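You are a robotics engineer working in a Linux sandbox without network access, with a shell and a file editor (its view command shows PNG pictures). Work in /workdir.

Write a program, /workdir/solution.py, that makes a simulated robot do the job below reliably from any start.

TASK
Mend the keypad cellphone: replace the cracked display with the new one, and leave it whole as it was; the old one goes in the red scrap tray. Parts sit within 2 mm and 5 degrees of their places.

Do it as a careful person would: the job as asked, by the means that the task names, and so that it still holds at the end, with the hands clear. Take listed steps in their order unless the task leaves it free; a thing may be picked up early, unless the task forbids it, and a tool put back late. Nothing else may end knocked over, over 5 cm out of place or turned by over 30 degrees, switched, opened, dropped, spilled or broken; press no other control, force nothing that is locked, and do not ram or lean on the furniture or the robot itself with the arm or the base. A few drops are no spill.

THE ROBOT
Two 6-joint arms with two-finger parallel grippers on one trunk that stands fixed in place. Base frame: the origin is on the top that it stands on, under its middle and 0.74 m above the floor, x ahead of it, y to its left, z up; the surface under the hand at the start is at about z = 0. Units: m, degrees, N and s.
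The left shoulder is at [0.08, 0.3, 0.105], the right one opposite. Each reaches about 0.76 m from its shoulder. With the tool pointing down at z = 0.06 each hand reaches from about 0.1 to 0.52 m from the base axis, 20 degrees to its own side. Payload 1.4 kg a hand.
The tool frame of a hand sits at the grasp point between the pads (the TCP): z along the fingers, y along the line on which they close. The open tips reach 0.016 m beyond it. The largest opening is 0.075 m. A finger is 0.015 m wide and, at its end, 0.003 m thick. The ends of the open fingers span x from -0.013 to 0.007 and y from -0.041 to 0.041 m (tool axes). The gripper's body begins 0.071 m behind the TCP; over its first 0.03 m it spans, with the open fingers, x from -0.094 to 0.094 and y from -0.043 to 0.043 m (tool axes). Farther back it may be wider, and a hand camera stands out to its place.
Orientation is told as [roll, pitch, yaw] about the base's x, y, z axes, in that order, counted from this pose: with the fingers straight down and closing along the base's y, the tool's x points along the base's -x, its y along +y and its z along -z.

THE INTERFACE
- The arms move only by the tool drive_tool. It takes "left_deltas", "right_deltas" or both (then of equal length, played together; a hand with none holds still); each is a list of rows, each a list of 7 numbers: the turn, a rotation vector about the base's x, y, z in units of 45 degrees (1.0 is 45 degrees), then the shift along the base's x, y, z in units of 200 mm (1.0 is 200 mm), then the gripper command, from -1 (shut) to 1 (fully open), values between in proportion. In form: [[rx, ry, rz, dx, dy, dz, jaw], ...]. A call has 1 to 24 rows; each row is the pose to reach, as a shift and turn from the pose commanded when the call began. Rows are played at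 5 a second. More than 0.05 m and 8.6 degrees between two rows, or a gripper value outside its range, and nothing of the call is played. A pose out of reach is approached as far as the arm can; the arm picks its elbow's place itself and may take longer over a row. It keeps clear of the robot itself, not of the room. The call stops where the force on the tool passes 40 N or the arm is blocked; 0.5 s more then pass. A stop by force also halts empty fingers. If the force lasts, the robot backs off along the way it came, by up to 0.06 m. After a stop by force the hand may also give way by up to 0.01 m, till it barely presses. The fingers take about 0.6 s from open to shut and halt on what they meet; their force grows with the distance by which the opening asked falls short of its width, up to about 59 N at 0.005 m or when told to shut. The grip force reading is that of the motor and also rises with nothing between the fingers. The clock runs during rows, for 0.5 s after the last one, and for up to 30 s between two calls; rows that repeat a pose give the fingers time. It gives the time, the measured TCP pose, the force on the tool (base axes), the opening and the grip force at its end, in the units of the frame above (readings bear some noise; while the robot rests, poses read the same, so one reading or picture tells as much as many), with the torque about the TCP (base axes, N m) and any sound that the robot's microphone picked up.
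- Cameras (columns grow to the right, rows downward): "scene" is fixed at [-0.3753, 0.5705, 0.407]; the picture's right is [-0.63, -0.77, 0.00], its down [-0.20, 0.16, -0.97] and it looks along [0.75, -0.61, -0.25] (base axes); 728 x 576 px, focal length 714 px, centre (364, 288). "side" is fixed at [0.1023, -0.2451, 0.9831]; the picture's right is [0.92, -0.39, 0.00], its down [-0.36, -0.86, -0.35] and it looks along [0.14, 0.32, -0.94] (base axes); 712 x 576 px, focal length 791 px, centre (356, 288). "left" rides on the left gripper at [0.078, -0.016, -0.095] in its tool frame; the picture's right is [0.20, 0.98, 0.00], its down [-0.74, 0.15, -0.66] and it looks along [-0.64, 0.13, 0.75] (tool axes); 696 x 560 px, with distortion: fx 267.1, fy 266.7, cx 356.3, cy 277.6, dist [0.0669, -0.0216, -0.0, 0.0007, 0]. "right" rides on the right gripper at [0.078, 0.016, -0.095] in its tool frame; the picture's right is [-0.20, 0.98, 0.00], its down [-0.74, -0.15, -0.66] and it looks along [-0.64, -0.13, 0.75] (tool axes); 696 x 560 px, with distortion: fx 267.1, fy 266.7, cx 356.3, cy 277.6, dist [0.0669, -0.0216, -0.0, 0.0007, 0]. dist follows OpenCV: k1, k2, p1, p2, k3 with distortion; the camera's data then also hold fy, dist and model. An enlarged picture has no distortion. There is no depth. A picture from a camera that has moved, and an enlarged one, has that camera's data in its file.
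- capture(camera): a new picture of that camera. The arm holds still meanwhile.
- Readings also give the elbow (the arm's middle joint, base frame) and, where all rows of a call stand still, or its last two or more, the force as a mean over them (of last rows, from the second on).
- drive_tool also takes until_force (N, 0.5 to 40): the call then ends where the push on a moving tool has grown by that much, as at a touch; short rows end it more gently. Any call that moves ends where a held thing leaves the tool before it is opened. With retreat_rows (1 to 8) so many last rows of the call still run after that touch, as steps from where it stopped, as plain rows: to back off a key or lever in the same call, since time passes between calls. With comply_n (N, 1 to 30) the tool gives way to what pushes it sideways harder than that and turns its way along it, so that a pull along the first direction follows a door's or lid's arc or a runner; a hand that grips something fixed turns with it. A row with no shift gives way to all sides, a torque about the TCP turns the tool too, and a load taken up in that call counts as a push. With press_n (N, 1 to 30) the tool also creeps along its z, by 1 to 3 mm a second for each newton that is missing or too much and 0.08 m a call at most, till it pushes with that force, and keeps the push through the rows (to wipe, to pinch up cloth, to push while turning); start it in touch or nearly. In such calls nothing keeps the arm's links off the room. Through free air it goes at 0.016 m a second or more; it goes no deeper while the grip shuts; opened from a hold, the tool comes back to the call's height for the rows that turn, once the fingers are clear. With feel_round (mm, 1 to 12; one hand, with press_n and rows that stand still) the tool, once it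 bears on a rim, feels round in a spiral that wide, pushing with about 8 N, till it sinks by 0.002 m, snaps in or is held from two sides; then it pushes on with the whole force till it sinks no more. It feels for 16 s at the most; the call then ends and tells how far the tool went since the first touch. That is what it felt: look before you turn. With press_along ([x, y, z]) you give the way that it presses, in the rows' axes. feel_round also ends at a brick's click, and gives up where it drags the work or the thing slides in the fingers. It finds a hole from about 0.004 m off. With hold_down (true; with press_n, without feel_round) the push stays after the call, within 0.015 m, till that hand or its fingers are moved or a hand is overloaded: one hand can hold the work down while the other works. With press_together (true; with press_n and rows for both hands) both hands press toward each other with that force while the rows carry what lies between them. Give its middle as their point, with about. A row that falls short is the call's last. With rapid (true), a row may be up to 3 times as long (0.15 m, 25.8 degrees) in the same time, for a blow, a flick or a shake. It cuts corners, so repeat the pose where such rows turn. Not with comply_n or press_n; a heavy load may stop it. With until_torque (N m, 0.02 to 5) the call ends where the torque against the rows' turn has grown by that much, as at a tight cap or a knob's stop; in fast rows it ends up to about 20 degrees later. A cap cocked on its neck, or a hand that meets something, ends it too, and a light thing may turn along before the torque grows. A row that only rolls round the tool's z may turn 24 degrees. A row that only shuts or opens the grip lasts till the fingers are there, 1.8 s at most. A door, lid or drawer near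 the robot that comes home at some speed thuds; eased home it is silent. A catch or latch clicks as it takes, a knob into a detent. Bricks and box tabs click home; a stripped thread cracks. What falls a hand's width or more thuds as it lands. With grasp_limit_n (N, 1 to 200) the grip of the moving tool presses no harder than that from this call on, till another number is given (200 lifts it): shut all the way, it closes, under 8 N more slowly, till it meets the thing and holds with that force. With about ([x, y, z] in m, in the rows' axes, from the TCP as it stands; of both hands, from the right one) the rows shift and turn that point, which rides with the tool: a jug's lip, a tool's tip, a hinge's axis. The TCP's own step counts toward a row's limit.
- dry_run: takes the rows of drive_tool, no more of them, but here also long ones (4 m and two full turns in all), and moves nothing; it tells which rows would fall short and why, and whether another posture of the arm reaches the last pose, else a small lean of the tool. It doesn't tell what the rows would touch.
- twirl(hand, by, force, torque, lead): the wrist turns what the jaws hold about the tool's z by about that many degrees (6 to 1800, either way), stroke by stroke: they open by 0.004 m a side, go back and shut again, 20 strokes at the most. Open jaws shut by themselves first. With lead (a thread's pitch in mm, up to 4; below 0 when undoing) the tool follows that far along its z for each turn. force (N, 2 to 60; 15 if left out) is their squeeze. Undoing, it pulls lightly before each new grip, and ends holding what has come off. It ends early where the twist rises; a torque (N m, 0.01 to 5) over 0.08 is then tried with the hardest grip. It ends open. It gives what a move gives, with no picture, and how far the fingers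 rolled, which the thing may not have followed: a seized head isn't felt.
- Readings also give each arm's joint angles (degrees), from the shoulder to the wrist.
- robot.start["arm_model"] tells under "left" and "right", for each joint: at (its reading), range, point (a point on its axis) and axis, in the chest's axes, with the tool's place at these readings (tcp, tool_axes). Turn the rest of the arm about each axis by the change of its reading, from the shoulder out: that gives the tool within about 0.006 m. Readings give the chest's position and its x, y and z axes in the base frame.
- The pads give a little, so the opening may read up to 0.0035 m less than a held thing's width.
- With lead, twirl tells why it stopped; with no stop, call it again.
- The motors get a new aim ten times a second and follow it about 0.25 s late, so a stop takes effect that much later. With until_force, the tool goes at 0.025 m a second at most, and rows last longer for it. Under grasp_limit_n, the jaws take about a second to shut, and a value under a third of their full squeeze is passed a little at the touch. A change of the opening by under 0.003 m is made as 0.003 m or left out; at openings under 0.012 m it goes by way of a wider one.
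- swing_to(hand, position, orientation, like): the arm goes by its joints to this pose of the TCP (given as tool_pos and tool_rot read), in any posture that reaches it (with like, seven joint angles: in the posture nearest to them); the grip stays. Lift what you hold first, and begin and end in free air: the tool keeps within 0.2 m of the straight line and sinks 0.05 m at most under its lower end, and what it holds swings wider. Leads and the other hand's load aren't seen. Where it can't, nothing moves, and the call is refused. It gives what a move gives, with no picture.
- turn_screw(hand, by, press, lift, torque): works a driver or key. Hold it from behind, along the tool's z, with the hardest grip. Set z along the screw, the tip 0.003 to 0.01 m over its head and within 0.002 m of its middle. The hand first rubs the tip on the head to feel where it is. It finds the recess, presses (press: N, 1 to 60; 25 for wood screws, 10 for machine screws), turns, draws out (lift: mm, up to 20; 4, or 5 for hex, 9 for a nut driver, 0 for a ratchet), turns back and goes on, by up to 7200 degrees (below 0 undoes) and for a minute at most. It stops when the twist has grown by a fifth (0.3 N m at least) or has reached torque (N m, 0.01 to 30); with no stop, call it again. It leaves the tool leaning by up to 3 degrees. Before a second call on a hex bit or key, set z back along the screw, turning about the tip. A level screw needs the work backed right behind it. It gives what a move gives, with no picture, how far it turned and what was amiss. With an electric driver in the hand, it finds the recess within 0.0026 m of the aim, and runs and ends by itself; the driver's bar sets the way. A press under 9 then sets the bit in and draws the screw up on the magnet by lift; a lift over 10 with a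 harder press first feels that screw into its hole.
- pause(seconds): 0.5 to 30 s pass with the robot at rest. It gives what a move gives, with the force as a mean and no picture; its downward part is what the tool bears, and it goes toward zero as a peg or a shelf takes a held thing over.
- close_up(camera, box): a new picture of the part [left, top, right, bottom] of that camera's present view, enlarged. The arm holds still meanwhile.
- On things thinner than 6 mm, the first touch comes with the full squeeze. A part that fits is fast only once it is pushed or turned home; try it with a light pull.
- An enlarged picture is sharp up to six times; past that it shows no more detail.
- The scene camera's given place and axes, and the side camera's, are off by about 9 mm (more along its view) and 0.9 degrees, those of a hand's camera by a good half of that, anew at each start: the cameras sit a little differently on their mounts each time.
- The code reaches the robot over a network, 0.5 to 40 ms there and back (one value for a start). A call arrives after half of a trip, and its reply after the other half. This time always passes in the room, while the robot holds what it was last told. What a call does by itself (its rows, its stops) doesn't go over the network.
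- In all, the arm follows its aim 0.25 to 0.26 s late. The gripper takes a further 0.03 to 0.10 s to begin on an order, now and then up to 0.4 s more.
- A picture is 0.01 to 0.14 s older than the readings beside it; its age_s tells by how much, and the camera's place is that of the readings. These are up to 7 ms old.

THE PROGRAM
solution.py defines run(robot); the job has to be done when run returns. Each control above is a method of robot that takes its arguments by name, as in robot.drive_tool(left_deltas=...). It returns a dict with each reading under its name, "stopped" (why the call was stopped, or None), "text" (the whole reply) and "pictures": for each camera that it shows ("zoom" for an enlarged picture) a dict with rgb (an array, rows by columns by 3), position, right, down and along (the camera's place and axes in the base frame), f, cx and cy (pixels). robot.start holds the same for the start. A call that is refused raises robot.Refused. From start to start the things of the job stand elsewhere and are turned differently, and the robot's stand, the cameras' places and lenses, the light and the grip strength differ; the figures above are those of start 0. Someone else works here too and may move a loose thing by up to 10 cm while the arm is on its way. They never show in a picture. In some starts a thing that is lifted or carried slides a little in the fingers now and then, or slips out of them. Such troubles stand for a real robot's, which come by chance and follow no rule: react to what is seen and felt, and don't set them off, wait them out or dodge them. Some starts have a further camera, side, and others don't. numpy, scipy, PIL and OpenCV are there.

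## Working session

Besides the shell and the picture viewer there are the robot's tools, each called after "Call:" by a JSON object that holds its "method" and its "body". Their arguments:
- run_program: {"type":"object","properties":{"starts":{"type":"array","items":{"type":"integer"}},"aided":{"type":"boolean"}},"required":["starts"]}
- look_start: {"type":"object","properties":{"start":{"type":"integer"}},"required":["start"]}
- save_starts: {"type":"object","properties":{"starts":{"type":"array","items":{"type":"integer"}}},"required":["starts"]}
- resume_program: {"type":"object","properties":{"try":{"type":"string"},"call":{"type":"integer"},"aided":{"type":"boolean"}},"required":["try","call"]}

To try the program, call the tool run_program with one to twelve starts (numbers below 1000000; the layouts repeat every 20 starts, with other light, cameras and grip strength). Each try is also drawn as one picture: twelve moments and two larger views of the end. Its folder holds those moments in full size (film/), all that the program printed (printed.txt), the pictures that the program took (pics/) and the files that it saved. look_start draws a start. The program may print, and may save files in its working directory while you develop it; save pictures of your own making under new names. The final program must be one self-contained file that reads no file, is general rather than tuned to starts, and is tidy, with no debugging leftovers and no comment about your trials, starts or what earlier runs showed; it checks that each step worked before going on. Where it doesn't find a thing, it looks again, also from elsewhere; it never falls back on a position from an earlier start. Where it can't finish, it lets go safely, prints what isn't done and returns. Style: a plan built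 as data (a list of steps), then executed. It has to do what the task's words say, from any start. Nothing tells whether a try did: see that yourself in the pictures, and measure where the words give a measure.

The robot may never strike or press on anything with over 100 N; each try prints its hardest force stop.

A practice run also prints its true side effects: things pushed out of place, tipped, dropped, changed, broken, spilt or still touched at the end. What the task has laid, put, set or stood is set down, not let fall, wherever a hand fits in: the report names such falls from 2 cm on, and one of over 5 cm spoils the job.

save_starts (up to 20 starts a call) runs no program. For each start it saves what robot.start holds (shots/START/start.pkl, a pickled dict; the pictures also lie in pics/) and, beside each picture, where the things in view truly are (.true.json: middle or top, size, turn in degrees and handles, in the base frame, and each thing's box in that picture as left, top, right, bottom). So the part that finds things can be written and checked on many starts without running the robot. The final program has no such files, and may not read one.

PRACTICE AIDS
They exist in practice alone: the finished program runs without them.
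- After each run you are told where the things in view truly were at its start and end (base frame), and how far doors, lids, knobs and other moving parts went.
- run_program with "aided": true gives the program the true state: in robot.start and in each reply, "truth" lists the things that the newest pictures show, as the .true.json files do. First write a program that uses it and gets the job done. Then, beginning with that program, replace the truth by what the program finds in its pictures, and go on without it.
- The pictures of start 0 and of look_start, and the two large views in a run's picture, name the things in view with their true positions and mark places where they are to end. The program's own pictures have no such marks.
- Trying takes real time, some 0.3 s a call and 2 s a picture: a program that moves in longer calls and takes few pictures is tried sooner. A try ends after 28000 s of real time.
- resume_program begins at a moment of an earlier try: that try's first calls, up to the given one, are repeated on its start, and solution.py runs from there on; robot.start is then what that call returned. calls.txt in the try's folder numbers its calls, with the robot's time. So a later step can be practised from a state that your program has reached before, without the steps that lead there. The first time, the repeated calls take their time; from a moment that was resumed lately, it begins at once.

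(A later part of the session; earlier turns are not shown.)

View /workdir/v/a.png

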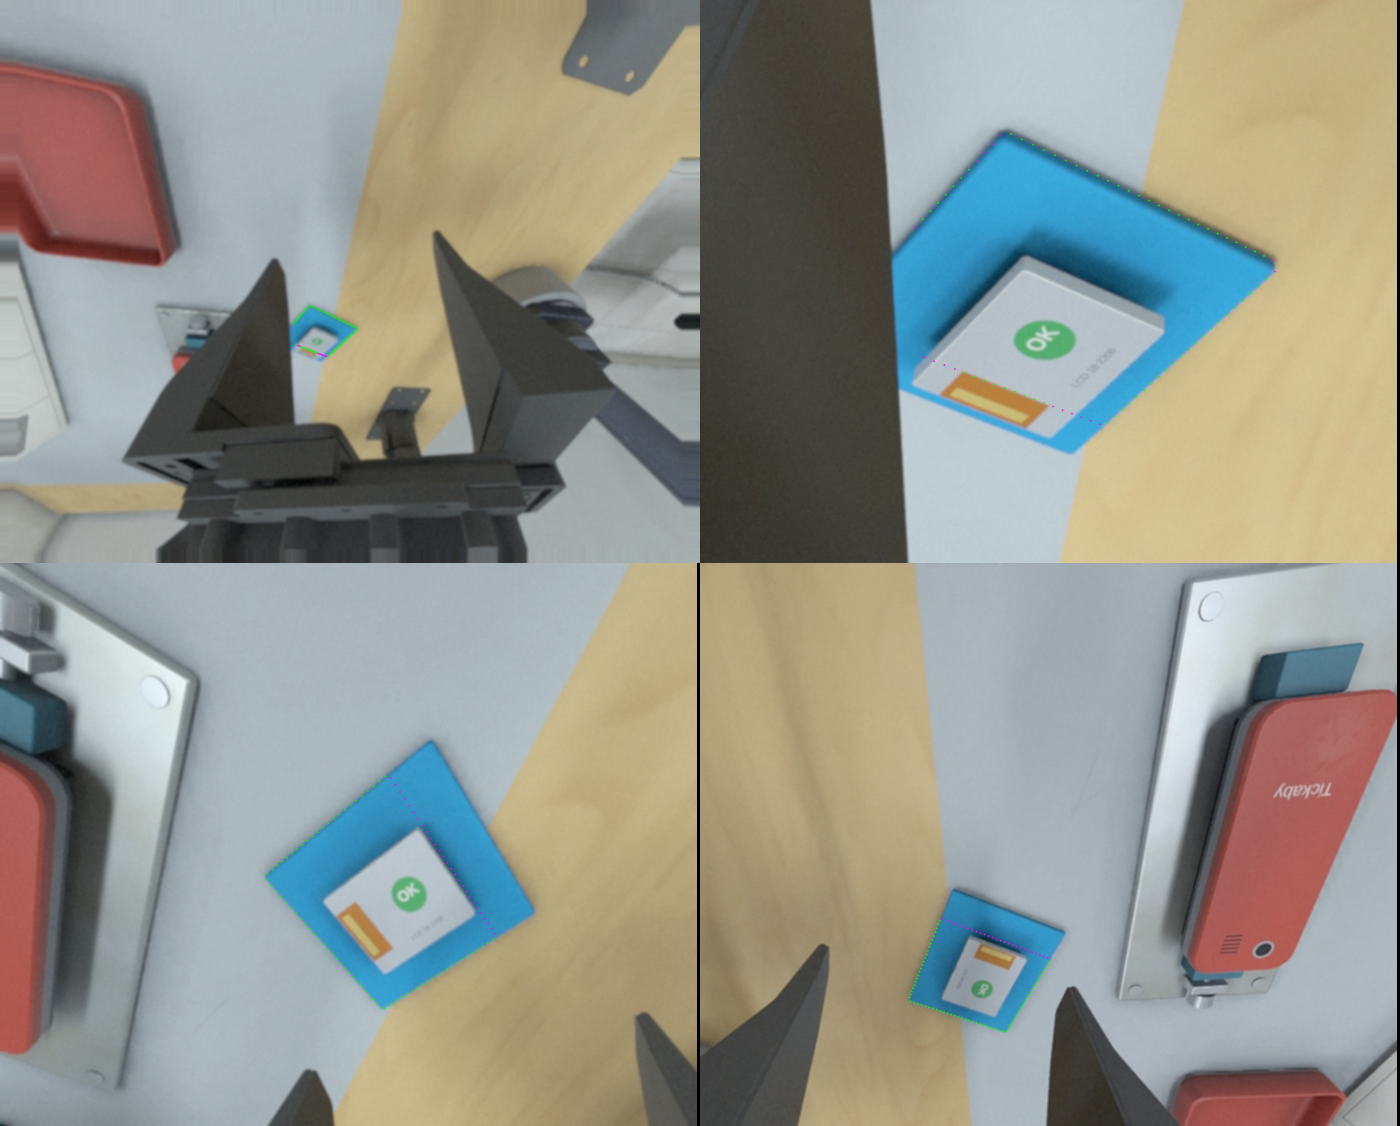

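```bash
cd /workdir && wc -l src/* && cat src/a_geometry.py src/b_shapes.py
```

```text
   88 src/a_geometry.py
  207 src/b_shapes.py
  168 src/c_vision.py
  242 src/d_arm.py
   62 src/e_things.py
  433 src/f_job.py
 1200 total
"""Replace the cracked display of a keypad phone that lies face down in a vice.

Lengths are in millimetres and angles in degrees.  Each hand finds things with its own camera, by
fitting edge models to its pictures, and looks again as it comes near, because the arm's readings
are off by an amount that changes with its posture.  The left hand works on the phone; what it
cannot reach is passed to or from the right hand by way of the bench.
"""
import contextlib
import copy
import functools
import itertools
from dataclasses import dataclass

import cv2
import numpy as np
from scipy.spatial import ConvexHull
from scipy.spatial.transform import Rotation

norm = np.linalg.norm


class Trouble(Exception):
    """A step did not have the effect that it should."""


class Lost(Trouble):
    """A thing is not where it should be."""

    def __init__(self, thing, how="is not where it was"):
        super().__init__(f"the {thing.name} {how}")
        self.thing = thing


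# ---------------------------------------------------------------------------------- rigid motions

def pose(x=0.0, y=0.0, z=0.0, roll=0.0, pitch=0.0, yaw=0.0):
    frame = np.eye(4)
    frame[:3, :3] = Rotation.from_euler("xyz", [roll, pitch, yaw], degrees=True).as_matrix()
    frame[:3, 3] = x, y, z
    return frame


def inv(frame):
    return np.linalg.inv(frame)


def apply(frame, points):
    return np.asarray(points, float) @ frame[:3, :3].T + frame[:3, 3]


def twist(motion):
    """The frame for a shift and a rotation vector."""
    frame = np.eye(4)
    frame[:3, :3] = Rotation.from_rotvec(motion[3:], degrees=True).as_matrix()
    frame[:3, 3] = motion[:3]
    return frame


def offset(goal, now=np.eye(4)):
    """The shift and rotation vector, in the outer axes, that take one frame to another."""
    turn = Rotation.from_matrix(goal[:3, :3] @ now[:3, :3].T).as_rotvec(degrees=True)
    return np.r_[goal[:3, 3] - now[:3, 3], turn]


def rigid(axes, origin):
    """The frame with these (rounded) axes."""
    frame = np.eye(4)
    frame[:3, :3] = Rotation.from_matrix(np.transpose(axes)).as_matrix()
    frame[:3, 3] = origin
    return frame


def heading(frame):
    return np.degrees(np.arctan2(frame[1, 0], frame[0, 0]))


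def on_bench(frame):
    return pose(*frame[:2, 3], yaw=heading(frame))


def wrap(angle):
    return (angle + 180) % 360 - 180


DOWN = pose(pitch=180)  # the tool's axes when it points down with no yaw
HALF_TURN = pose(yaw=180)


# ----------------------------------------------------------------------------------------- shapes

# By what shares (red, green, blue) change on entering an outline; ANY stands for any change.
ANY, LIGHT, DARK, RED, GREEN, BLUE, YELLOW = range(7)
TONES = np.array([(0, 0, 0), (0.58, 0.58, 0.58), (-0.58, -0.58, -0.58), (1, -0.5, -0.5),
                  (-0.8, 1, -0.2), (-1, 0.3, 0.7), (0.6, 0.4, -1)])
# An edge is sharp from everywhere, or only where the wall at it faces toward or away from the eye.
ALWAYS, NEAR, FAR = 0, 1, -1
RIB_ROWS, RIB_TOP, PEDESTAL_TOP, TRAY_FLOOR = (-75, 0, 75), 12, 12, 4


def box(x0, x1, y0, y1, radius=0, facets=4):
    """A rectangle, anticlockwise from its corner at (x1, y1)."""
    corners = np.array([(x1, y1), (x0, y1), (x0, y0), (x1, y0)], float)
    if not radius:
        return corners
    centres = corners - radius * np.array([(1, 1), (-1, 1), (-1, -1), (1, -1)])
    angles = np.radians(90 * np.arange(4)[:, None] + np.linspace(0, 90, facets + 1))
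    return (centres[:, None] + radius * np.stack([np.cos(angles), np.sin(angles)], -1)).reshape(-1, 2)


def slab(length, width, radius=0, facets=4):
    return box(-length / 2, length / 2, -width / 2, width / 2, radius, facets)


def cuboid(size, margin=0):
    """The corners of a box that stands on the origin, widened by a margin."""
    return np.array([(x, y, z) for x, y in slab(size[0] + 2 * margin, size[1] + 2 * margin) for z in (0, size[2])])


def disc(x, y, radius, facets=16):
    angles = np.arange(facets) * 2 * np.pi / facets
    return np.c_[x + radius * np.cos(angles), y + radius * np.sin(angles)]


class Shape:
    """Points on the edges of a rigid thing, and the convex solids by which it hides things."""

    def __init__(self):
        self.points, self.along, self.outward = np.zeros((3, 0, 3))
        self.tone, self.facing = np.zeros((2, 0), int)
        self.solids = []
        self.mark = None  # the tone of the edges by which it is told from its like

    def segment(self, start, end, outward, tone, count, facing=ALWAYS):
        start, run = np.array(start, float), np.subtract(end, start)
        self.points = np.r_[self.points, start + run * (np.arange(count)[:, None] + 0.5) / count]
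        self.along = np.r_[self.along, [run / norm(run)] * count]
        self.outward = np.r_[self.outward, [outward] * count]
        self.tone = np.r_[self.tone, [tone] * count]
        self.facing = np.r_[self.facing, [facing] * count]
        return self

    def edge(self, outline, z, tone, facing=ALWAYS, step=2.0, sides=None):
        """Add a level outline, or the listed sides of it."""
        for side in range(len(outline)) if sides is None else sides:
            start, end = np.array(outline[side]), np.array(outline[(side + 1) % len(outline)])
            length = norm(end - start)
            dx, dy = (end - start) / length
            self.segment((*start, z), (*end, z), (dy, -dx, 0), tone, max(1, round(length / step)), facing)
        return self

    def hull(self, corners):
        self.solids.append(np.unique(ConvexHull(corners).equations.round(5), axis=0))
        return self

    def solid(self, outline, bottom, top):
        return self.hull([(x, y, z) for x, y in outline for z in (bottom, top)])

    def block(self, outline, bottom, top, tone, step=2.0, sides=None):
        """Add a solid with upright walls, and its silhouette."""
        self.edge(outline, bottom, tone, NEAR, step, sides).edge(outline, top, tone, FAR, step, sides)
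        return self.solid(outline, bottom, top)

    def placed(self, frame):
        shape = copy.copy(self)
        shape.points = apply(frame, self.points)
        shape.along, shape.outward = self.along @ frame[:3, :3].T, self.outward @ frame[:3, :3].T
        shape.solids = [faces @ inv(frame) for faces in self.solids]
        return shape

    def __add__(self, other):
        shape = Shape()
        for name in ("points", "along", "outward", "tone", "facing"):
            setattr(shape, name, np.r_[getattr(self, name), getattr(other, name)])
        shape.solids = self.solids + other.solids
        return shape

    def hides(self, eye, points, margin):
        """Which points lie behind the solids, grown by the margin, as seen from the eye."""
        hidden = np.zeros(len(points), bool)
        for faces in self.solids:
            rate = (points - eye) @ faces[:, :3].T + 1e-9
            crossing = (margin - faces[:, :3] @ eye - faces[:, 3]) / rate
            enters = np.where(rate < 0, crossing, 0).max(1, initial=0)
            hidden |= enters < np.where(rate > 0, crossing, 1).min(1, initial=1)
        return hidden


@functools.lru_cache
def gripper(gap):
    """The fingers and the body of a hand, in its tool's frame."""
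    shape = Shape()
    for side in (1, -1):
        def at(x, out, z):
            return x, side * (gap / 2 + out), z

        def section(z, back, thickness):
            return [at(x, out, z) for x in (6.5, back) for out in (0, thickness)]

        shape.segment(at(6.5, 2.91, 14), at(6.5, 6.85, -8), (0, side, 0), DARK, 14)
        shape.segment(at(6.5, 8.5, -14), at(6.5, 15, -29.5), (0, side, 0), DARK, 10)
        shape.segment(at(5, 0, 15.3), at(-4, 0, 15.3), (0, -side, 0), DARK, 8, NEAR)
        shape.segment(at(-5.94, 0, 14), at(-23.5, 0.3, -6), (0, -side, 0), DARK, 12, NEAR)
        shape.segment(at(6, 1.1, 16), at(6, 2, 16), (0, 0, 1), DARK, 4)
        shape.hull(section(16, -5, 2.7) + section(-11, -29, 6.6))
        shape.hull(section(-11, -29, 6.6) + section(-50, -80, 22))
    return shape.solid(box(-90, 10, -65, 65), -110, -50)


def vice():
    """The vice with the phone's front shell in it; x runs from the keypad to the camera end."""
    plate, jaw, rim = box(-93.4, 94.2, -44.1, 43.6), box(-70, -56, -13.1, 12.75), slab(112.1, 47.1, 9)
    shape = Shape().edge(plate, 4.8, LIGHT, NEAR, step=2.5).edge(plate, 4.8, ANY, FAR, step=2.5)
    for x, y in itertools.product((-86, 86), (-36, 36)):
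        shape.edge(disc(x, y, 3.85, 12), 7, LIGHT, NEAR).edge(disc(x, y, 3.85, 12), 7, ANY, FAR)
    shape.edge(box(-70, -56, -12.5, 12.2), 23.1, LIGHT, NEAR, step=1.2).edge(jaw, 23.1, BLUE, FAR, step=1.2)
    shape.edge(jaw, 6.8, DARK, NEAR, step=1, sides=[1])
    shape.edge(box(56, 69.5, -12.9, 12.6), 23.1, BLUE, FAR, sides=(0, 2, 3))
    shape.edge(rim, 23.65, DARK, FAR).edge(rim, 22, ANY, NEAR)
    shape.edge(box(-50, -8, -18, 18, 3), 23.9, LIGHT, step=1.5, sides=(4, 9, 14, 19))
    for x, y in itertools.product(np.arange(-45.5, -13, 8), (-11.5, 0, 11.5)):
        shape.edge(disc(x, y, 1.35, 6), 23.9, LIGHT)
    for x, y in itertools.product((-48, 48), (-14, 14)):
        shape.solid(disc(x, y, 3.5, 8), 23, 27)
    shape.solid(box(-70, -55, -13, 13), 6, 22.9).solid(box(55, 70, -13, 13), 6, 22.9)
    return shape.solid(slab(100, 36), 6, 22).solid(box(74, 100, -11, 11), 6, 21).solid(slab(111.6, 46.6, 9), 22, 23)


def ribbed_rest():
    shape = Shape().block(slab(150, 220), 1.2, 3, BLUE, step=5)
    for x, y in itertools.product((-45, -15, 15, 45), RIB_ROWS):
        rib = box(x - 2.8, x + 2.8, y - 12.8, y + 12.8)
        shape.edge(rib, RIB_TOP, LIGHT, step=6).solid(rib, 3, RIB_TOP)
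    return shape


def spare_rest():
    return Shape().block(slab(80, 70), 1.2, 3, BLUE, step=3)


def scrap_tray():
    return Shape().block(slab(130, 100, 8), 1, 24, RED, step=3)


def display(new):
    """The back of a display: a new one bears a green spot, the cracked one a red cross."""
    shape = Shape().edge(box(-21.9, 22.1, -17.6, 17.6), 3.8, ANY, FAR, step=1.5).solid(slab(44, 35), 0, 3.7)
    shape.edge(box(-22, -12, -11, 11), 3.8, YELLOW, step=1.2, sides=(0, 2, 3))
    shape.edge(box(-20.5, -17.4, -9.1, 9.1), 3.8, LIGHT, step=1.5)
    if new:
        shape.edge(disc(6.1, 2.05, 6.5, 24), 3.8, GREEN)
    else:
        for angle in (45, -45):
            shape += Shape().edge(slab(23, 1.5), 3.8, RED, sides=(0, 2)).placed(pose(5.15, 1, yaw=angle))
    shape.mark = GREEN if new else RED
    return shape


def board():
    shape = Shape().edge(slab(107.1, 42.05, 7), 1, ANY).solid(slab(107, 42, 7.5), 0, 0.9)
    for shield in (box(5.95, 40.05, -15.05, 15.05), box(-30.1, -4.1, -9.05, 8.95)):
        shape.edge(shield, 2.75, LIGHT, step=1.5)
    shape.edge(box(-26, -10, -6, 6), 2.75, YELLOW, step=1.5)
    return shape.edge(disc(48, 14, 3.05), 1, LIGHT).edge(disc(-48, 14, 3.05), 1, LIGHT)


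def chassis():
    body, rim = box(-56.1, 56.1, -23.35, 23.5, 8.7), box(-54.5, 54.3, -21.8, 21.8, 7.5, 2)
    shape = Shape().block(body, 0.25, 6.95, ANY, step=2.5).edge(body, 6.95, LIGHT, NEAR, step=2.5)
    for end in ([(-24.7, 21.8), *rim[3:9], (-24.7, -21.8)], [(29.2, -21.8), *rim[9:], *rim[:3], (29.2, 21.8)]):
        shape.edge(end, 12.1, ANY, FAR, step=2.5, sides=range(7)).edge(end, 12.1, LIGHT, NEAR, sides=range(7))
        shape.edge(end, 12.1, LIGHT, sides=[7]).solid(end, 7, 12.1)
    for x, y in itertools.product((-24.5, 19), (-22, 17.4)):
        shape.solid(box(x, x + 10, y, y + 4.6), 7, 12.1)
    shape.edge(box(-15.6, 20.5, -11, 11.1), 7.1, LIGHT, step=1.5)
    return shape.edge(disc(43.9, 8, 3.9), 12.7, DARK).edge(disc(39.9, -7.95, 5.9, 24), 12.7, DARK)


def battery():
    label = box(-26.1, 21.4, -16.9, 16.85)
    shape = Shape().edge(label, 5.5, LIGHT, FAR, step=1.5, sides=(0, 1, 2)).edge(label, 5.5, LIGHT, step=1, sides=[3])
    shape.edge(box(-22.5, -13.5, -13.4, -4.4), 5.5, DARK, step=1, sides=(1, 2))
    for y in (5, 8, 11):
        shape.edge(box(23.65, 26.55, y - 0.9, y + 0.9), 5.5, YELLOW, step=1.5)
    return shape.solid(slab(53, 34), 0, 5.2)


def cover():
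    body = slab(113.2, 47.7, 9.5)
    shape = Shape().edge(body, 6, RED, FAR, step=2.5).edge(body, 0, RED, NEAR, step=2.5, sides=(4, 14))
    shape.edge(box(-55.4, 55.5, -22.8, 23.2, 8.5), 6.95, ANY, NEAR, step=2.5).solid(body, 0, 6.2)
    for x in 34.6 + 2.2 * np.arange(5):
        shape.segment((x, -12, 7.35), (x, -4, 7.35), (-1, 0, 0), DARK, 3)
    return shape.edge(disc(43.6, 7.95, 4.8), 7.35, BLUE).edge(disc(43.6, 7.95, 3.5), 7.35, DARK)
```

```bash
cd /workdir && cat src/c_vision.py
```

```text
# ----------------------------------------------------------------------------------------- vision

SCATTER = np.r_[np.zeros((1, 6)), np.random.default_rng(0).normal(size=(39, 6))]


@dataclass
class Fit:
    """Where a shape was seen, the share of its edge points that met an edge, and how many were in view.

    The share is low if the shape's mark is missing: that tells the two displays apart.
    """
    frame: np.ndarray
    share: float
    count: int

    @property
    def merit(self):
        return self.share * self.count / (self.count + 30)


class View:
    """A picture of a hand's camera, with the camera's frame and the gripper that is in the way."""

    def __init__(self, picture, camera, blinds=None):
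        rgb, self.focal = picture["rgb"], picture["f"]
        self.centre = np.array([picture["cx"], picture["cy"]]) - 0.5
        if picture.get("dist") is not None:
            ideal = np.array([[self.focal, 0, self.centre[0]], [0, self.focal, self.centre[1]], [0, 0, 1]])
            lens = ideal.copy()
            lens[1, 1] = picture["fy"]
            maps = cv2.initUndistortRectifyMap(lens, np.array(picture["dist"]), None, ideal, rgb.shape[1::-1], cv2.CV_32F)
            rgb = cv2.remap(rgb, *maps, cv2.INTER_LINEAR, borderMode=cv2.BORDER_REPLICATE)
        self.image = cv2.GaussianBlur(rgb.astype(np.float32) + 12, (0, 0), 0.7)
        self.size = np.array(rgb.shape[1::-1])
        self.camera, self.eye, self.blinds = camera, camera[:3, 3], blinds or Shape()

    def behind(self, shape):
        """The same view, with one more shape in the way."""
        view = copy.copy(self)
        view.blinds = self.blinds + shape
        return view

    def project(self, points):
        local = apply(inv(self.camera), points)
        return local[..., :2] / np.maximum(local[..., 2:], 1) * self.focal + self.centre

    def scale(self, frame):
        """Pixels to the millimetre at a frame's origin."""
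        return self.focal / max(apply(inv(self.camera), frame[:3, 3])[2], 50)

    def visible(self, shape, frame):
        """The indices of the shape's edge points that the picture should show."""
        eye, points = apply(inv(frame), self.eye), apply(frame, shape.points)
        pixels = self.project(points)
        shown = shape.facing * ((eye - shape.points) * shape.outward).sum(1) >= 0
        shown &= ((pixels > 4) & (pixels < self.size - 5)).all(1)
        shown &= ~shape.hides(eye, shape.points, -0.25) & ~self.blinds.hides(self.eye, points, 0.8)
        return np.flatnonzero(shown)

    def edges(self, shape, frame, shown, reach, count=4):
        """For each shown point: its normal in the picture, and the distances and weights of the edges along it."""
        points = shape.points[shown]
        pixels = self.project(apply(frame, points))
        along = self.project(apply(frame, points + 0.1 * shape.along[shown])) - pixels
        along /= norm(along, axis=1)[:, None] + 1e-9
        normal = along[:, ::-1] * (-1, 1)
        outward = self.project(apply(frame, points + 0.1 * shape.outward[shown])) - pixels
        normal *= np.where((outward * normal).sum(1) < 0, -1, 1)[:, None]

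        steps = np.arange(-reach - 1, reach + 1.1, 0.5)
        line = pixels[:, None] + steps[:, None] * normal[:, None]
        profile = sum(self.sample(self.image, line + aside * along[:, None]) for aside in (-1.5, 0, 1.5))
        profile /= profile.mean(1, keepdims=True)
        change, tone = profile[:, :-2] - profile[:, 2:], shape.tone[shown]
        strength = np.where((tone == ANY)[:, None], norm(change, axis=2), (change * TONES[tone][:, None]).sum(2))
        before, here, after = strength[:, :-2], strength[:, 1:-1], strength[:, 2:]
        peaks = here * ((here >= before) & (here > after) & (here > 0.04))
        places = steps[2:-2] + (peaks > 0) * 0.25 * (before - after) / np.minimum(before - 2 * here + after, -1e-9)
        best = np.arange(len(shown))[:, None], np.argsort(-peaks)[:, :count]
        return normal, places[best], np.minimum(peaks[best] / 0.12, 1)

    @staticmethod
    def sample(image, pixels):
        return cv2.remap(image, pixels.astype(np.float32), None, cv2.INTER_LINEAR, borderMode=cv2.BORDER_REPLICATE)

    def track(self, shape, guess, spread, within=4.0):
        """Refine a frame that is right to within so many millimetres, from many starts at once.

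        The spread tells how far the shape is expected to be shifted along and turned about its axes.
        """
        middle = pose(*shape.points.mean(0))
        frame, stiffness, scale = guess @ middle, 1 / np.square(spread), self.scale(guess @ middle)
        for reach, starts in zip(np.geomspace(max(1.4 * within * scale, 4), 2, 4), (40, 20, 10, 1)):
            shown = self.visible(shape, frame @ inv(middle))
            if len(shown) < 8:
                return Fit(guess, 0, len(shown))
            normal, places, weight = self.edges(shape, frame @ inv(middle), shown, round(reach))
            arms, seen = shape.points[shown] - middle[:3, 3], inv(self.camera) @ frame
            local = apply(seen, arms)
            sideways = (local[:, :2] * normal).sum(1) / local[:, 2]
            pull = (np.c_[normal, -sideways] * self.focal / local[:, 2:]) @ seen[:3, :3]
            slope = np.c_[pull, np.radians(np.cross(arms, pull))]
            squares = (slope[:, :, None] * slope[:, None]).reshape(-1, 36)
            drift = offset(inv(guess @ middle) @ frame)
            motions = SCATTER[:starts] * np.divide(spread, spread[0]) * reach / scale / 3
            for width in np.geomspace(reach / 3, max(0.5, reach / 10), 7):
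                miss = (motions @ slope.T)[..., None] - places
                match = 1 / (1 + (miss / width) ** 2)
                trust = weight * (match / width) ** 2
                motions = motions - np.linalg.solve(
                    (trust.sum(2) @ squares).reshape(-1, 6, 6) + np.diag(stiffness),
                    ((trust * miss).sum(2) @ slope + stiffness * (drift + motions))[..., None])[..., 0]
            best = np.argmax((weight * match).max(2).sum(1) - (drift + motions) ** 2 @ stiffness)
            frame = frame @ twist(motions[best])
        met = ((weight > 0) & (abs(miss[best]) < max(0.8, 0.25 * scale))).any(1)
        mark = met[shape.tone[shown] == shape.mark]
        return Fit(frame @ inv(middle), min(met.mean(), 2 * (mark.sum() + 1) / (len(mark) + 1)), len(shown))

    def candidates(self, shape, plane, span, turns, cell, count):
        """Likely frames of a shape that lies on a plane, within span of the plane's origin."""
        shown = np.flatnonzero((shape.facing == NEAR) | ~shape.hides(np.array([0, 0, 1e3]), shape.points, -0.25))
        shown = shown[np.linspace(0, len(shown) - 1, min(len(shown), 160)).astype(int)]
        inner, border = int(span / cell), int(norm(shape.points[:, :2], axis=1).max() / cell) + 2
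        ticks = np.arange(-inner - border, inner + border + 1) * cell
        smooth = cv2.GaussianBlur(np.log(self.image), (0, 0), 0.4 * cell * self.scale(plane))

        @functools.cache
        def gradients(z):
            pixels = self.project(apply(plane, np.stack(np.meshgrid(ticks, ticks, z), -1)[:, :, 0]))
            flat = self.sample(smooth, pixels)
            inside = ((pixels > 2) & (pixels < self.size - 3)).all(2)[..., None]
            return [cv2.Sobel(flat, -1, *axis, scale=0.25) * inside for axis in ((1, 0), (0, 1))]

        @functools.cache
        def response(z, tone, sector):
            gx, gy = gradients(z)
            cos, sin = np.cos(sector * np.pi / 12), np.sin(sector * np.pi / 12)
            across, along = -cos * gx - sin * gy, norm(cos * gy - sin * gx, axis=2)
            strength = norm(across, axis=2) if tone == ANY else across @ TONES[tone]
            return cv2.dilate(np.clip((strength - 1.5 * along) / 0.15, 0, 1).astype(np.float32), np.ones((3, 3)))

        scores = np.zeros((len(turns), 2 * inner + 1, 2 * inner + 1), np.float32)
        for score, turn in zip(scores, turns):
            spin = pose(yaw=turn)
            points, outward = apply(spin, shape.points[shown]), apply(spin, shape.outward[shown])
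            sectors = np.round(np.arctan2(outward[:, 1], outward[:, 0]) * 12 / np.pi).astype(int) % 24
            for (x, y, z), tone, sector in zip(points, shape.tone[shown], sectors):
                column, row = border + round(x / cell), border + round(y / cell)
                score += response(2 * cell * round(z / (2 * cell)), tone, sector)[
                    row:row + 2 * inner + 1, column:column + 2 * inner + 1]
            score[:] = cv2.blur(score, (3, 3))
        for _ in range(count):
            turn, row, column = np.unravel_index(scores.argmax(), scores.shape)
            yield plane @ pose((column - inner) * cell, (row - inner) * cell, yaw=turns[turn])
            alike = abs(wrap(np.subtract(turns, turns[turn]))) < 20
            scores[alike, max(row - 3, 0):row + 4, max(column - 3, 0):column + 4] = 0

    def search(self, shape, plane, span, spread, turn=180, count=4):
        """The best fit of a shape that lies near a plane's origin: within a span and a turn of it, perhaps aslant."""
        cell = np.clip(span / 40, 1.5, 3)
        frames = [plane, *self.candidates(shape, plane, span, np.arange(-turn, turn, 5), cell, count)]
        best = max((self.track(shape, frame, spread, 2.5 * cell) for frame in frames), key=lambda fit: fit.merit)
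        changes = [np.eye(4), HALF_TURN] if turn == 180 else [np.eye(4)]
        if best.share < 0.8:
            changes += [pose(roll=12), pose(roll=-12), pose(pitch=12), pose(pitch=-12)]
        return max(best, *(self.track(shape, best.frame @ change, spread) for change in changes), key=lambda fit: fit.merit)
```

```bash
cd /workdir && cat src/d_arm.py src/e_things.py
```

```text
# ------------------------------------------------------------------------------------------- arms

TIPS = 16  # from the grasp point to the ends of the fingers
WIDE = 75
STIFFNESS = 5  # newtons to the millimetre by which the aim lies below what the hand touches
UP = np.array([0, 0, 1, 0, 0, 0])
# Rows of (height, roll) by which the tool comes down on a pose.  They free each joint and stop it
# from the same side every time, so that its friction always leaves about the same lag.
SWING = ((6, 0.75), (10, 1.5), (10, 1.5), (8, 0.75), (6, 0), (4, 0), (2.5, 0), (1, 0), (0, 0), (0, 0))
PLAY = np.array([0.9, 0.9, 1.5, 0.3, 0.3, 0.3])  # misses under this are partly chance


class Chain:
    """Kinematics of one arm, from the robot's own description of it."""

    def __init__(self, model, chest):
        live = [i for i, axis in enumerate(model["axis"]) if any(axis)]
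        self.zero, axes, points, self.range = (np.array(model[key])[live] for key in ("at", "axis", "point", "range"))
        self.axes = axes / norm(axes, axis=1)[:, None]
        self.points = (points + chest) * 1000
        self.tool = rigid(model["tool_axes"], np.add(model["tcp"], chest) * 1000)

    @property
    def foot(self):
        return self.points[0, :2]

    def forward(self, joints):
        """The tool's frame and its change per degree of each joint."""
        frame, axes, points = np.eye(4), [], []
        for axis, point, angle in zip(self.axes, self.points, joints - self.zero):
            axes.append(frame[:3, :3] @ axis)
            points.append(apply(frame, point))
            link = np.eye(4)
            link[:3, :3] = cv2.Rodrigues(axis * np.radians(angle))[0]
            link[:3, 3] = point - link[:3, :3] @ point
            frame = frame @ link
        frame = frame @ self.tool
        sweep = np.radians(np.cross(axes, frame[:3, 3] - points))
        return frame, np.c_[sweep, axes].T

    def polar(self, frame):
        """Bearing, radius and height of a frame about the arm's foot, and its roll, pitch and yaw there."""
        x, y = frame[:2, 3] - self.foot
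        bearing = np.degrees(np.arctan2(y, x))
        yaw, pitch, roll = Rotation.from_matrix((pose(yaw=-bearing) @ frame)[:3, :3]).as_euler("zyx", degrees=True)
        return np.array([bearing, np.hypot(x, y), frame[2, 3], roll, pitch, yaw])

    def frame(self, bearing, radius, z, roll=0, pitch=0, yaw=0):
        return pose(*self.foot, yaw=bearing) @ pose(radius, 0, z, roll=roll) @ pose(pitch=pitch) @ pose(yaw=yaw)

    def tilted(self, frame, turn):
        """A frame turned in its place by a rotation vector whose axes swing with the arm."""
        axis = apply(pose(yaw=self.polar(frame)[0]), turn)
        return twist(np.r_[frame[:3, 3], axis]) @ pose(*-frame[:3, 3]) @ frame

    def reaches(self, goal, margin):
        """Whether the tool can take a pose in which it points about downward."""
        bearing, *_, yaw = self.polar(goal @ DOWN)
        joints = np.array([bearing, 15, 100, 65, 90, yaw])
        joints[[0, 5]] *= np.sign(self.axes[[0, 5], 2])
        for _ in range(25):
            frame, slope = self.forward(joints)
            step = np.linalg.solve(slope, offset(goal, frame))
            joints = joints + step / max(1, abs(step).max() / 20)
            if abs(step).max() < 0.01:
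                return all((joints > self.range[:, 0] + margin) & (joints < self.range[:, 1] - margin))
        return False

    def leaned(self, goal):
        """The goal, with the tool leaning outward by as much as it takes to reach it."""
        place = self.polar(goal @ DOWN)
        for lean in range(35):
            leaning = self.frame(*place - (0, 0, 0, 0, lean, 0)) @ DOWN
            if self.reaches(leaning, margin=1):
                return leaning
        raise Trouble("a place is out of the arm's reach")


class Arm:
    """An arm with its gripper and its camera, and the part that it holds."""

    def __init__(self, robot, side):
        self.robot, self.side = robot, side
        self.chain = Chain(robot.start["arm_model"][side], robot.start["chest position"])
        self.outward = np.sign(self.chain.foot[1])
        self.opening, self.part, self.hold, self.sounds = WIDE, None, None, ""
        self.shift, self.tilt = np.zeros((2, 3))  # what has to be added to its readings
        self.read(robot.start)
        picture = robot.start["pictures"][side]
        self.lens = {key: picture[key] for key in ("f", "cx", "cy", "dist")}
        self.size = np.array(picture["rgb"].shape[1::-1])
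        camera = rigid([picture[axis] for axis in ("right", "down", "along")], np.multiply(picture["position"], 1000))
        self.mount = inv(self.tool) @ camera

    def read(self, reply):
        self.reading = pose(*np.multiply(reply[self.side + "_tool_pos"], 1000), *reply[self.side + "_tool_rot"]) @ DOWN
        self.gap = reply[self.side + "_finger_gap"] * 1000
        self.load = reply[self.side + "_contact_force"][2]
        self.sounds += "".join(line for line in reply["text"].splitlines() if "heard" in line)

    def corrected(self, reading):
        return pose(*self.shift) @ self.chain.tilted(reading, self.tilt)

    def as_read(self, frame):
        return self.chain.tilted(pose(*-self.shift) @ frame, -self.tilt)

    @property
    def tool(self):
        return self.corrected(self.reading)

    def level(self, frame):
        """Correct the readings by the frame of a thing that stands on the bench, and return it corrected."""
        seen = inv(self.tool) @ frame
        turn = np.degrees(np.cross(frame[:3, 2], (0, 0, 1)))
        self.tilt = self.tilt + apply(pose(yaw=-self.polar(self.tool)[0]), turn)
        self.shift = self.shift - (0, 0, (self.tool @ seen)[2, 3])
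        return self.tool @ seen

    def polar(self, frame):
        """The bearing and the radius of a frame about the arm's foot."""
        return self.chain.polar(self.as_read(frame))[:2]

    def reaches(self, goal, margin=4):
        return self.chain.reaches(self.as_read(goal), margin)

    def radial(self):
        """The level direction from the arm's foot to the tool."""
        return pose(yaw=self.polar(self.tool)[0])[:3, 0]

    def drive(self, motions, **options):
        """Play shifts and turns, each counted from the present aim; tell why the call was stopped, if it was."""
        rows = [[*(motion[3:] / 45), *(motion[:3] / 200), 2 * self.opening / WIDE - 1] for motion in motions]
        reply = self.robot.drive_tool(**{self.side + "_deltas": np.array(rows).tolist()}, **options)
        self.read(reply)
        if self.part and self.gap < self.part.width - 6:
            part, self.part = self.part, None
            part.frame = on_bench(self.tool @ self.hold)
            raise Lost(part, "slipped from the fingers")
        return reply["stopped"]

    def glide(self, motions):
        """Play motions that should meet nothing."""
        stopped = self.drive(motions)
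        if stopped:
            raise Trouble(f"the {self.side} arm was {stopped}")

    def move(self, goal):
        """Go through free air, swinging about the foot."""
        start, end = (self.chain.polar(frame @ DOWN) for frame in (self.reading, self.chain.leaned(self.as_read(goal))))
        sweep = np.radians(abs(end[0] - start[0])) * max(start[1], end[1])
        turn = norm([*(end - start)[3:5], (end - start)[[0, 5]].sum()])
        count = int(max(np.hypot(sweep, norm((end - start)[1:3])) / 22, turn / 5, 2)) + 1
        shares = np.r_[np.linspace(0, 1, count + 1), 1, 1]
        path = [self.chain.frame(*start + (end - start) * share ** 2 * (3 - 2 * share)) @ DOWN for share in shares]
        for first in range(0, len(path) - 1, 24):
            self.glide([offset(frame, path[first]) for frame in path[first + 1:first + 25]])

    def approach(self, goal):
        """Come down on a pose nearby, as exactly as the arm can; tell whether something bears the hand first."""
        miss = offset(self.chain.leaned(self.as_read(goal)), self.reading)
        if norm(miss[:3]) > 25 or norm(miss[3:]) > 6:
            raise Trouble(f"the {self.side} hand is far from its goal")
        miss *= 1 - 0.5 / (1 + (miss / PLAY) ** 2)
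        self.glide([miss + np.r_[0, 0, height, roll * self.radial()] for height, roll in SWING])
        borne = self.load > 7
        if borne:
            self.glide([UP * self.load / STIFFNESS] * 2)
        return borne

    def lift(self, height):
        """Raise the hand straight up; friction would swing it outward as it starts."""
        goal, inward = pose(z=height) @ self.tool, -1.5 * self.radial()
        self.drive([UP * height * share + np.r_[inward * min(5 * share, 1), 0, 0, 0]
                    for share in (0.06, 0.12, 0.25, 0.4, 0.6, 0.85, 1)])
        if self.tool[2, 3] < goal[2, 3] - 6:  # it was stopped, or had been pressing down
            self.move(goal)

    def touch(self, depth, force=5):
        """Sink until something bears the hand; tell whether it does."""
        start, step = self.tool, -UP * min(depth, 25) / 20
        for _ in range(8):
            before = self.tool
            stopped = self.drive([step * row for row in range(1, 21)], until_force=force)
            if stopped and before[2, 3] - self.tool[2, 3] < 1.5:
                return True
            if not stopped and start[2, 3] - self.tool[2, 3] > depth - 3:
                break
        return False

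    @property
    def cruising_height(self):
        """High enough to clear what is on the bench; a part is carried no higher than that."""
        return 66 if self.part else 80

    def rise(self):
        if self.tool[2, 3] < self.cruising_height - 3:
            self.move(pose(z=self.cruising_height - self.tool[2, 3]) @ self.tool)

    def travel(self, goal):
        """Go to a pose, or to above it if it is low."""
        self.rise()
        self.move(pose(z=max(self.cruising_height - goal[2, 3], 0)) @ goal)

    def overlook(self, bearing, radius=270):
        """Go to where the camera looks down on the bench and across it."""
        self.travel(self.corrected(self.chain.frame(bearing, radius, 130, yaw=-60 * self.outward) @ DOWN))

    def park(self):
        if self.outward * self.polar(self.tool)[0] < 0 or self.tool[2, 3] < 110:
            self.overlook(10 * self.outward)

    def jaws(self, opening, sink=0, **options):
        self.opening = opening
        self.drive([-UP * sink] * 3, **options)

    def look(self, points=None):
        """A picture of the hand's camera: enlarged to these points, or else whole."""
        if points is None:
            picture = self.robot.capture(camera=self.side)["pictures"][self.side]
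        else:
            local = apply(inv(self.tool @ self.mount), points)
            rays = local[:, :2] / np.maximum(local[:, 2:], 10)
            rays *= 1 + self.lens["dist"][0] * np.minimum((rays ** 2).sum(1, keepdims=True), 1)
            pixels = rays * self.lens["f"] + (self.lens["cx"], self.lens["cy"])
            low = np.clip(pixels.min(0), 0, self.size - 60)
            corners = [int(edge) for edge in (*low, *np.clip(pixels.max(0), low + 60, self.size))]
            picture = self.robot.close_up(camera=self.side, box=corners)["pictures"]["zoom"]
        return View(picture, self.tool @ self.mount, gripper(round(self.gap, 1)).placed(self.tool))

    def calibrate(self):
        """Find how the camera sits on the hand, from a picture of the open fingers."""
        for bearing, radius in ((0, 270), (-15, 230), (15, 200)):
            self.move(self.chain.frame(bearing * self.outward, radius, 130) @ DOWN)
            view = self.look(apply(self.tool, cuboid((40, 110, 50), 4) - (5, 0, 32)))
            view.blinds = Shape()
            fit = view.track(gripper(round(self.gap, 1)), self.tool, (6, 6, 6, 0.4, 0.4, 0.4), within=9)
            if fit.share > 0.8:
                self.mount = inv(fit.frame) @ view.camera
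                return
        raise Trouble(f"the {self.side} camera does not show the fingers clearly")


# ----------------------------------------------------------------------------------------- things

@dataclass(eq=False)
class Thing:
    """Something on the bench; its frame is in the middle of its underside, as last seen."""
    name: str
    shape: Shape
    size: tuple
    frame: np.ndarray = None
    symmetric: bool = False  # it looks the same after a half turn
    sure: float = 0.72  # the share of its edges by which it is known from afar

    def note(self, frame):
        turned = self.symmetric and self.frame is not None and abs(wrap(heading(frame) - heading(self.frame))) > 90
        self.frame = frame @ HALF_TURN if turned else frame


@dataclass(eq=False)
class Part(Thing):
    """A part of the phone; the board is too thin at its edges, and is held by a metal can on it."""
    seat: np.ndarray = None  # its frame in the phone
    width: float = 0  # between the faces that it is held by
    along: float = 0  # how far from its middle those are
    shallow: bool = False  # they are so low that the fingers must touch down beside them
    tips: tuple = None  # how low and how high above its underside the fingers may end
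    room: tuple = (7, 12)  # how much wider than that the fingers open to take it, and to leave it
    squeeze: float = 200
    guides: float = 5.3  # how far above its seat it meets what guides it
    hollow: float = 0  # how far it sinks over the ribs
    clicks: bool = False

    def grip(self, turn=0, lean=0):
        """The tool's frame in the part's; it is high, because the hand sinks a little as it shuts."""
        return pose(self.along, 0, self.tips[1] - 0.9, pitch=lean, yaw=turn) @ pose(z=TIPS) @ DOWN

    def grips(self):
        """Every grip, the upright ones first; the others gain some reach."""
        return [self.grip(turn, lean) for lean in (0, 4, -4, 8, -8, 12, -12) for turn in (0, 180)]


def phone_parts():
    """The parts in the phone, from the shell upward, and the new display."""
    screen = dict(size=(44, 35, 3.9), seat=pose(18, 0, 23), width=35, tips=(-1.4, 2.3), squeeze=20, guides=2.3)
    return [
        Part("cracked display", display(new=False), room=(6, 10), **screen),
        Part("board", board(), (107.7, 42.7, 2.7), seat=pose(z=27), width=18, along=-17, shallow=True, tips=(-1, 2.1),
             squeeze=20, guides=3.7),
        Part("chassis", chassis(), (112, 47, 12.6), seat=pose(z=24.1), width=47, tips=(0.3, 4), guides=3.7, clicks=True),
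        Part("battery", battery(), (53, 34, 5.3), seat=pose(2.5, 0, 31.2), width=34, tips=(-1, 3)),
        Part("back cover", cover(), (113, 48, 7.2), seat=pose(z=31.2), width=48, tips=(0.3, 3.8), hollow=6, clicks=True),
    ], Part("new display", display(new=True), room=(6, 3.3), **screen)


def clearance(frame, size, other, other_size):
    """The gap between the ground plans of two boxes, along the axis that parts them most."""
    gaps = []
    for first, first_size, second, second_size in ((frame, size, other, other_size), (other, other_size, frame, size)):
        corners = apply(inv(first) @ second, cuboid(second_size))[:, :2]
        gaps += [*np.maximum(corners.min(0), -corners.max(0)) - np.divide(first_size[:2], 2)]
    return max(gaps)
```

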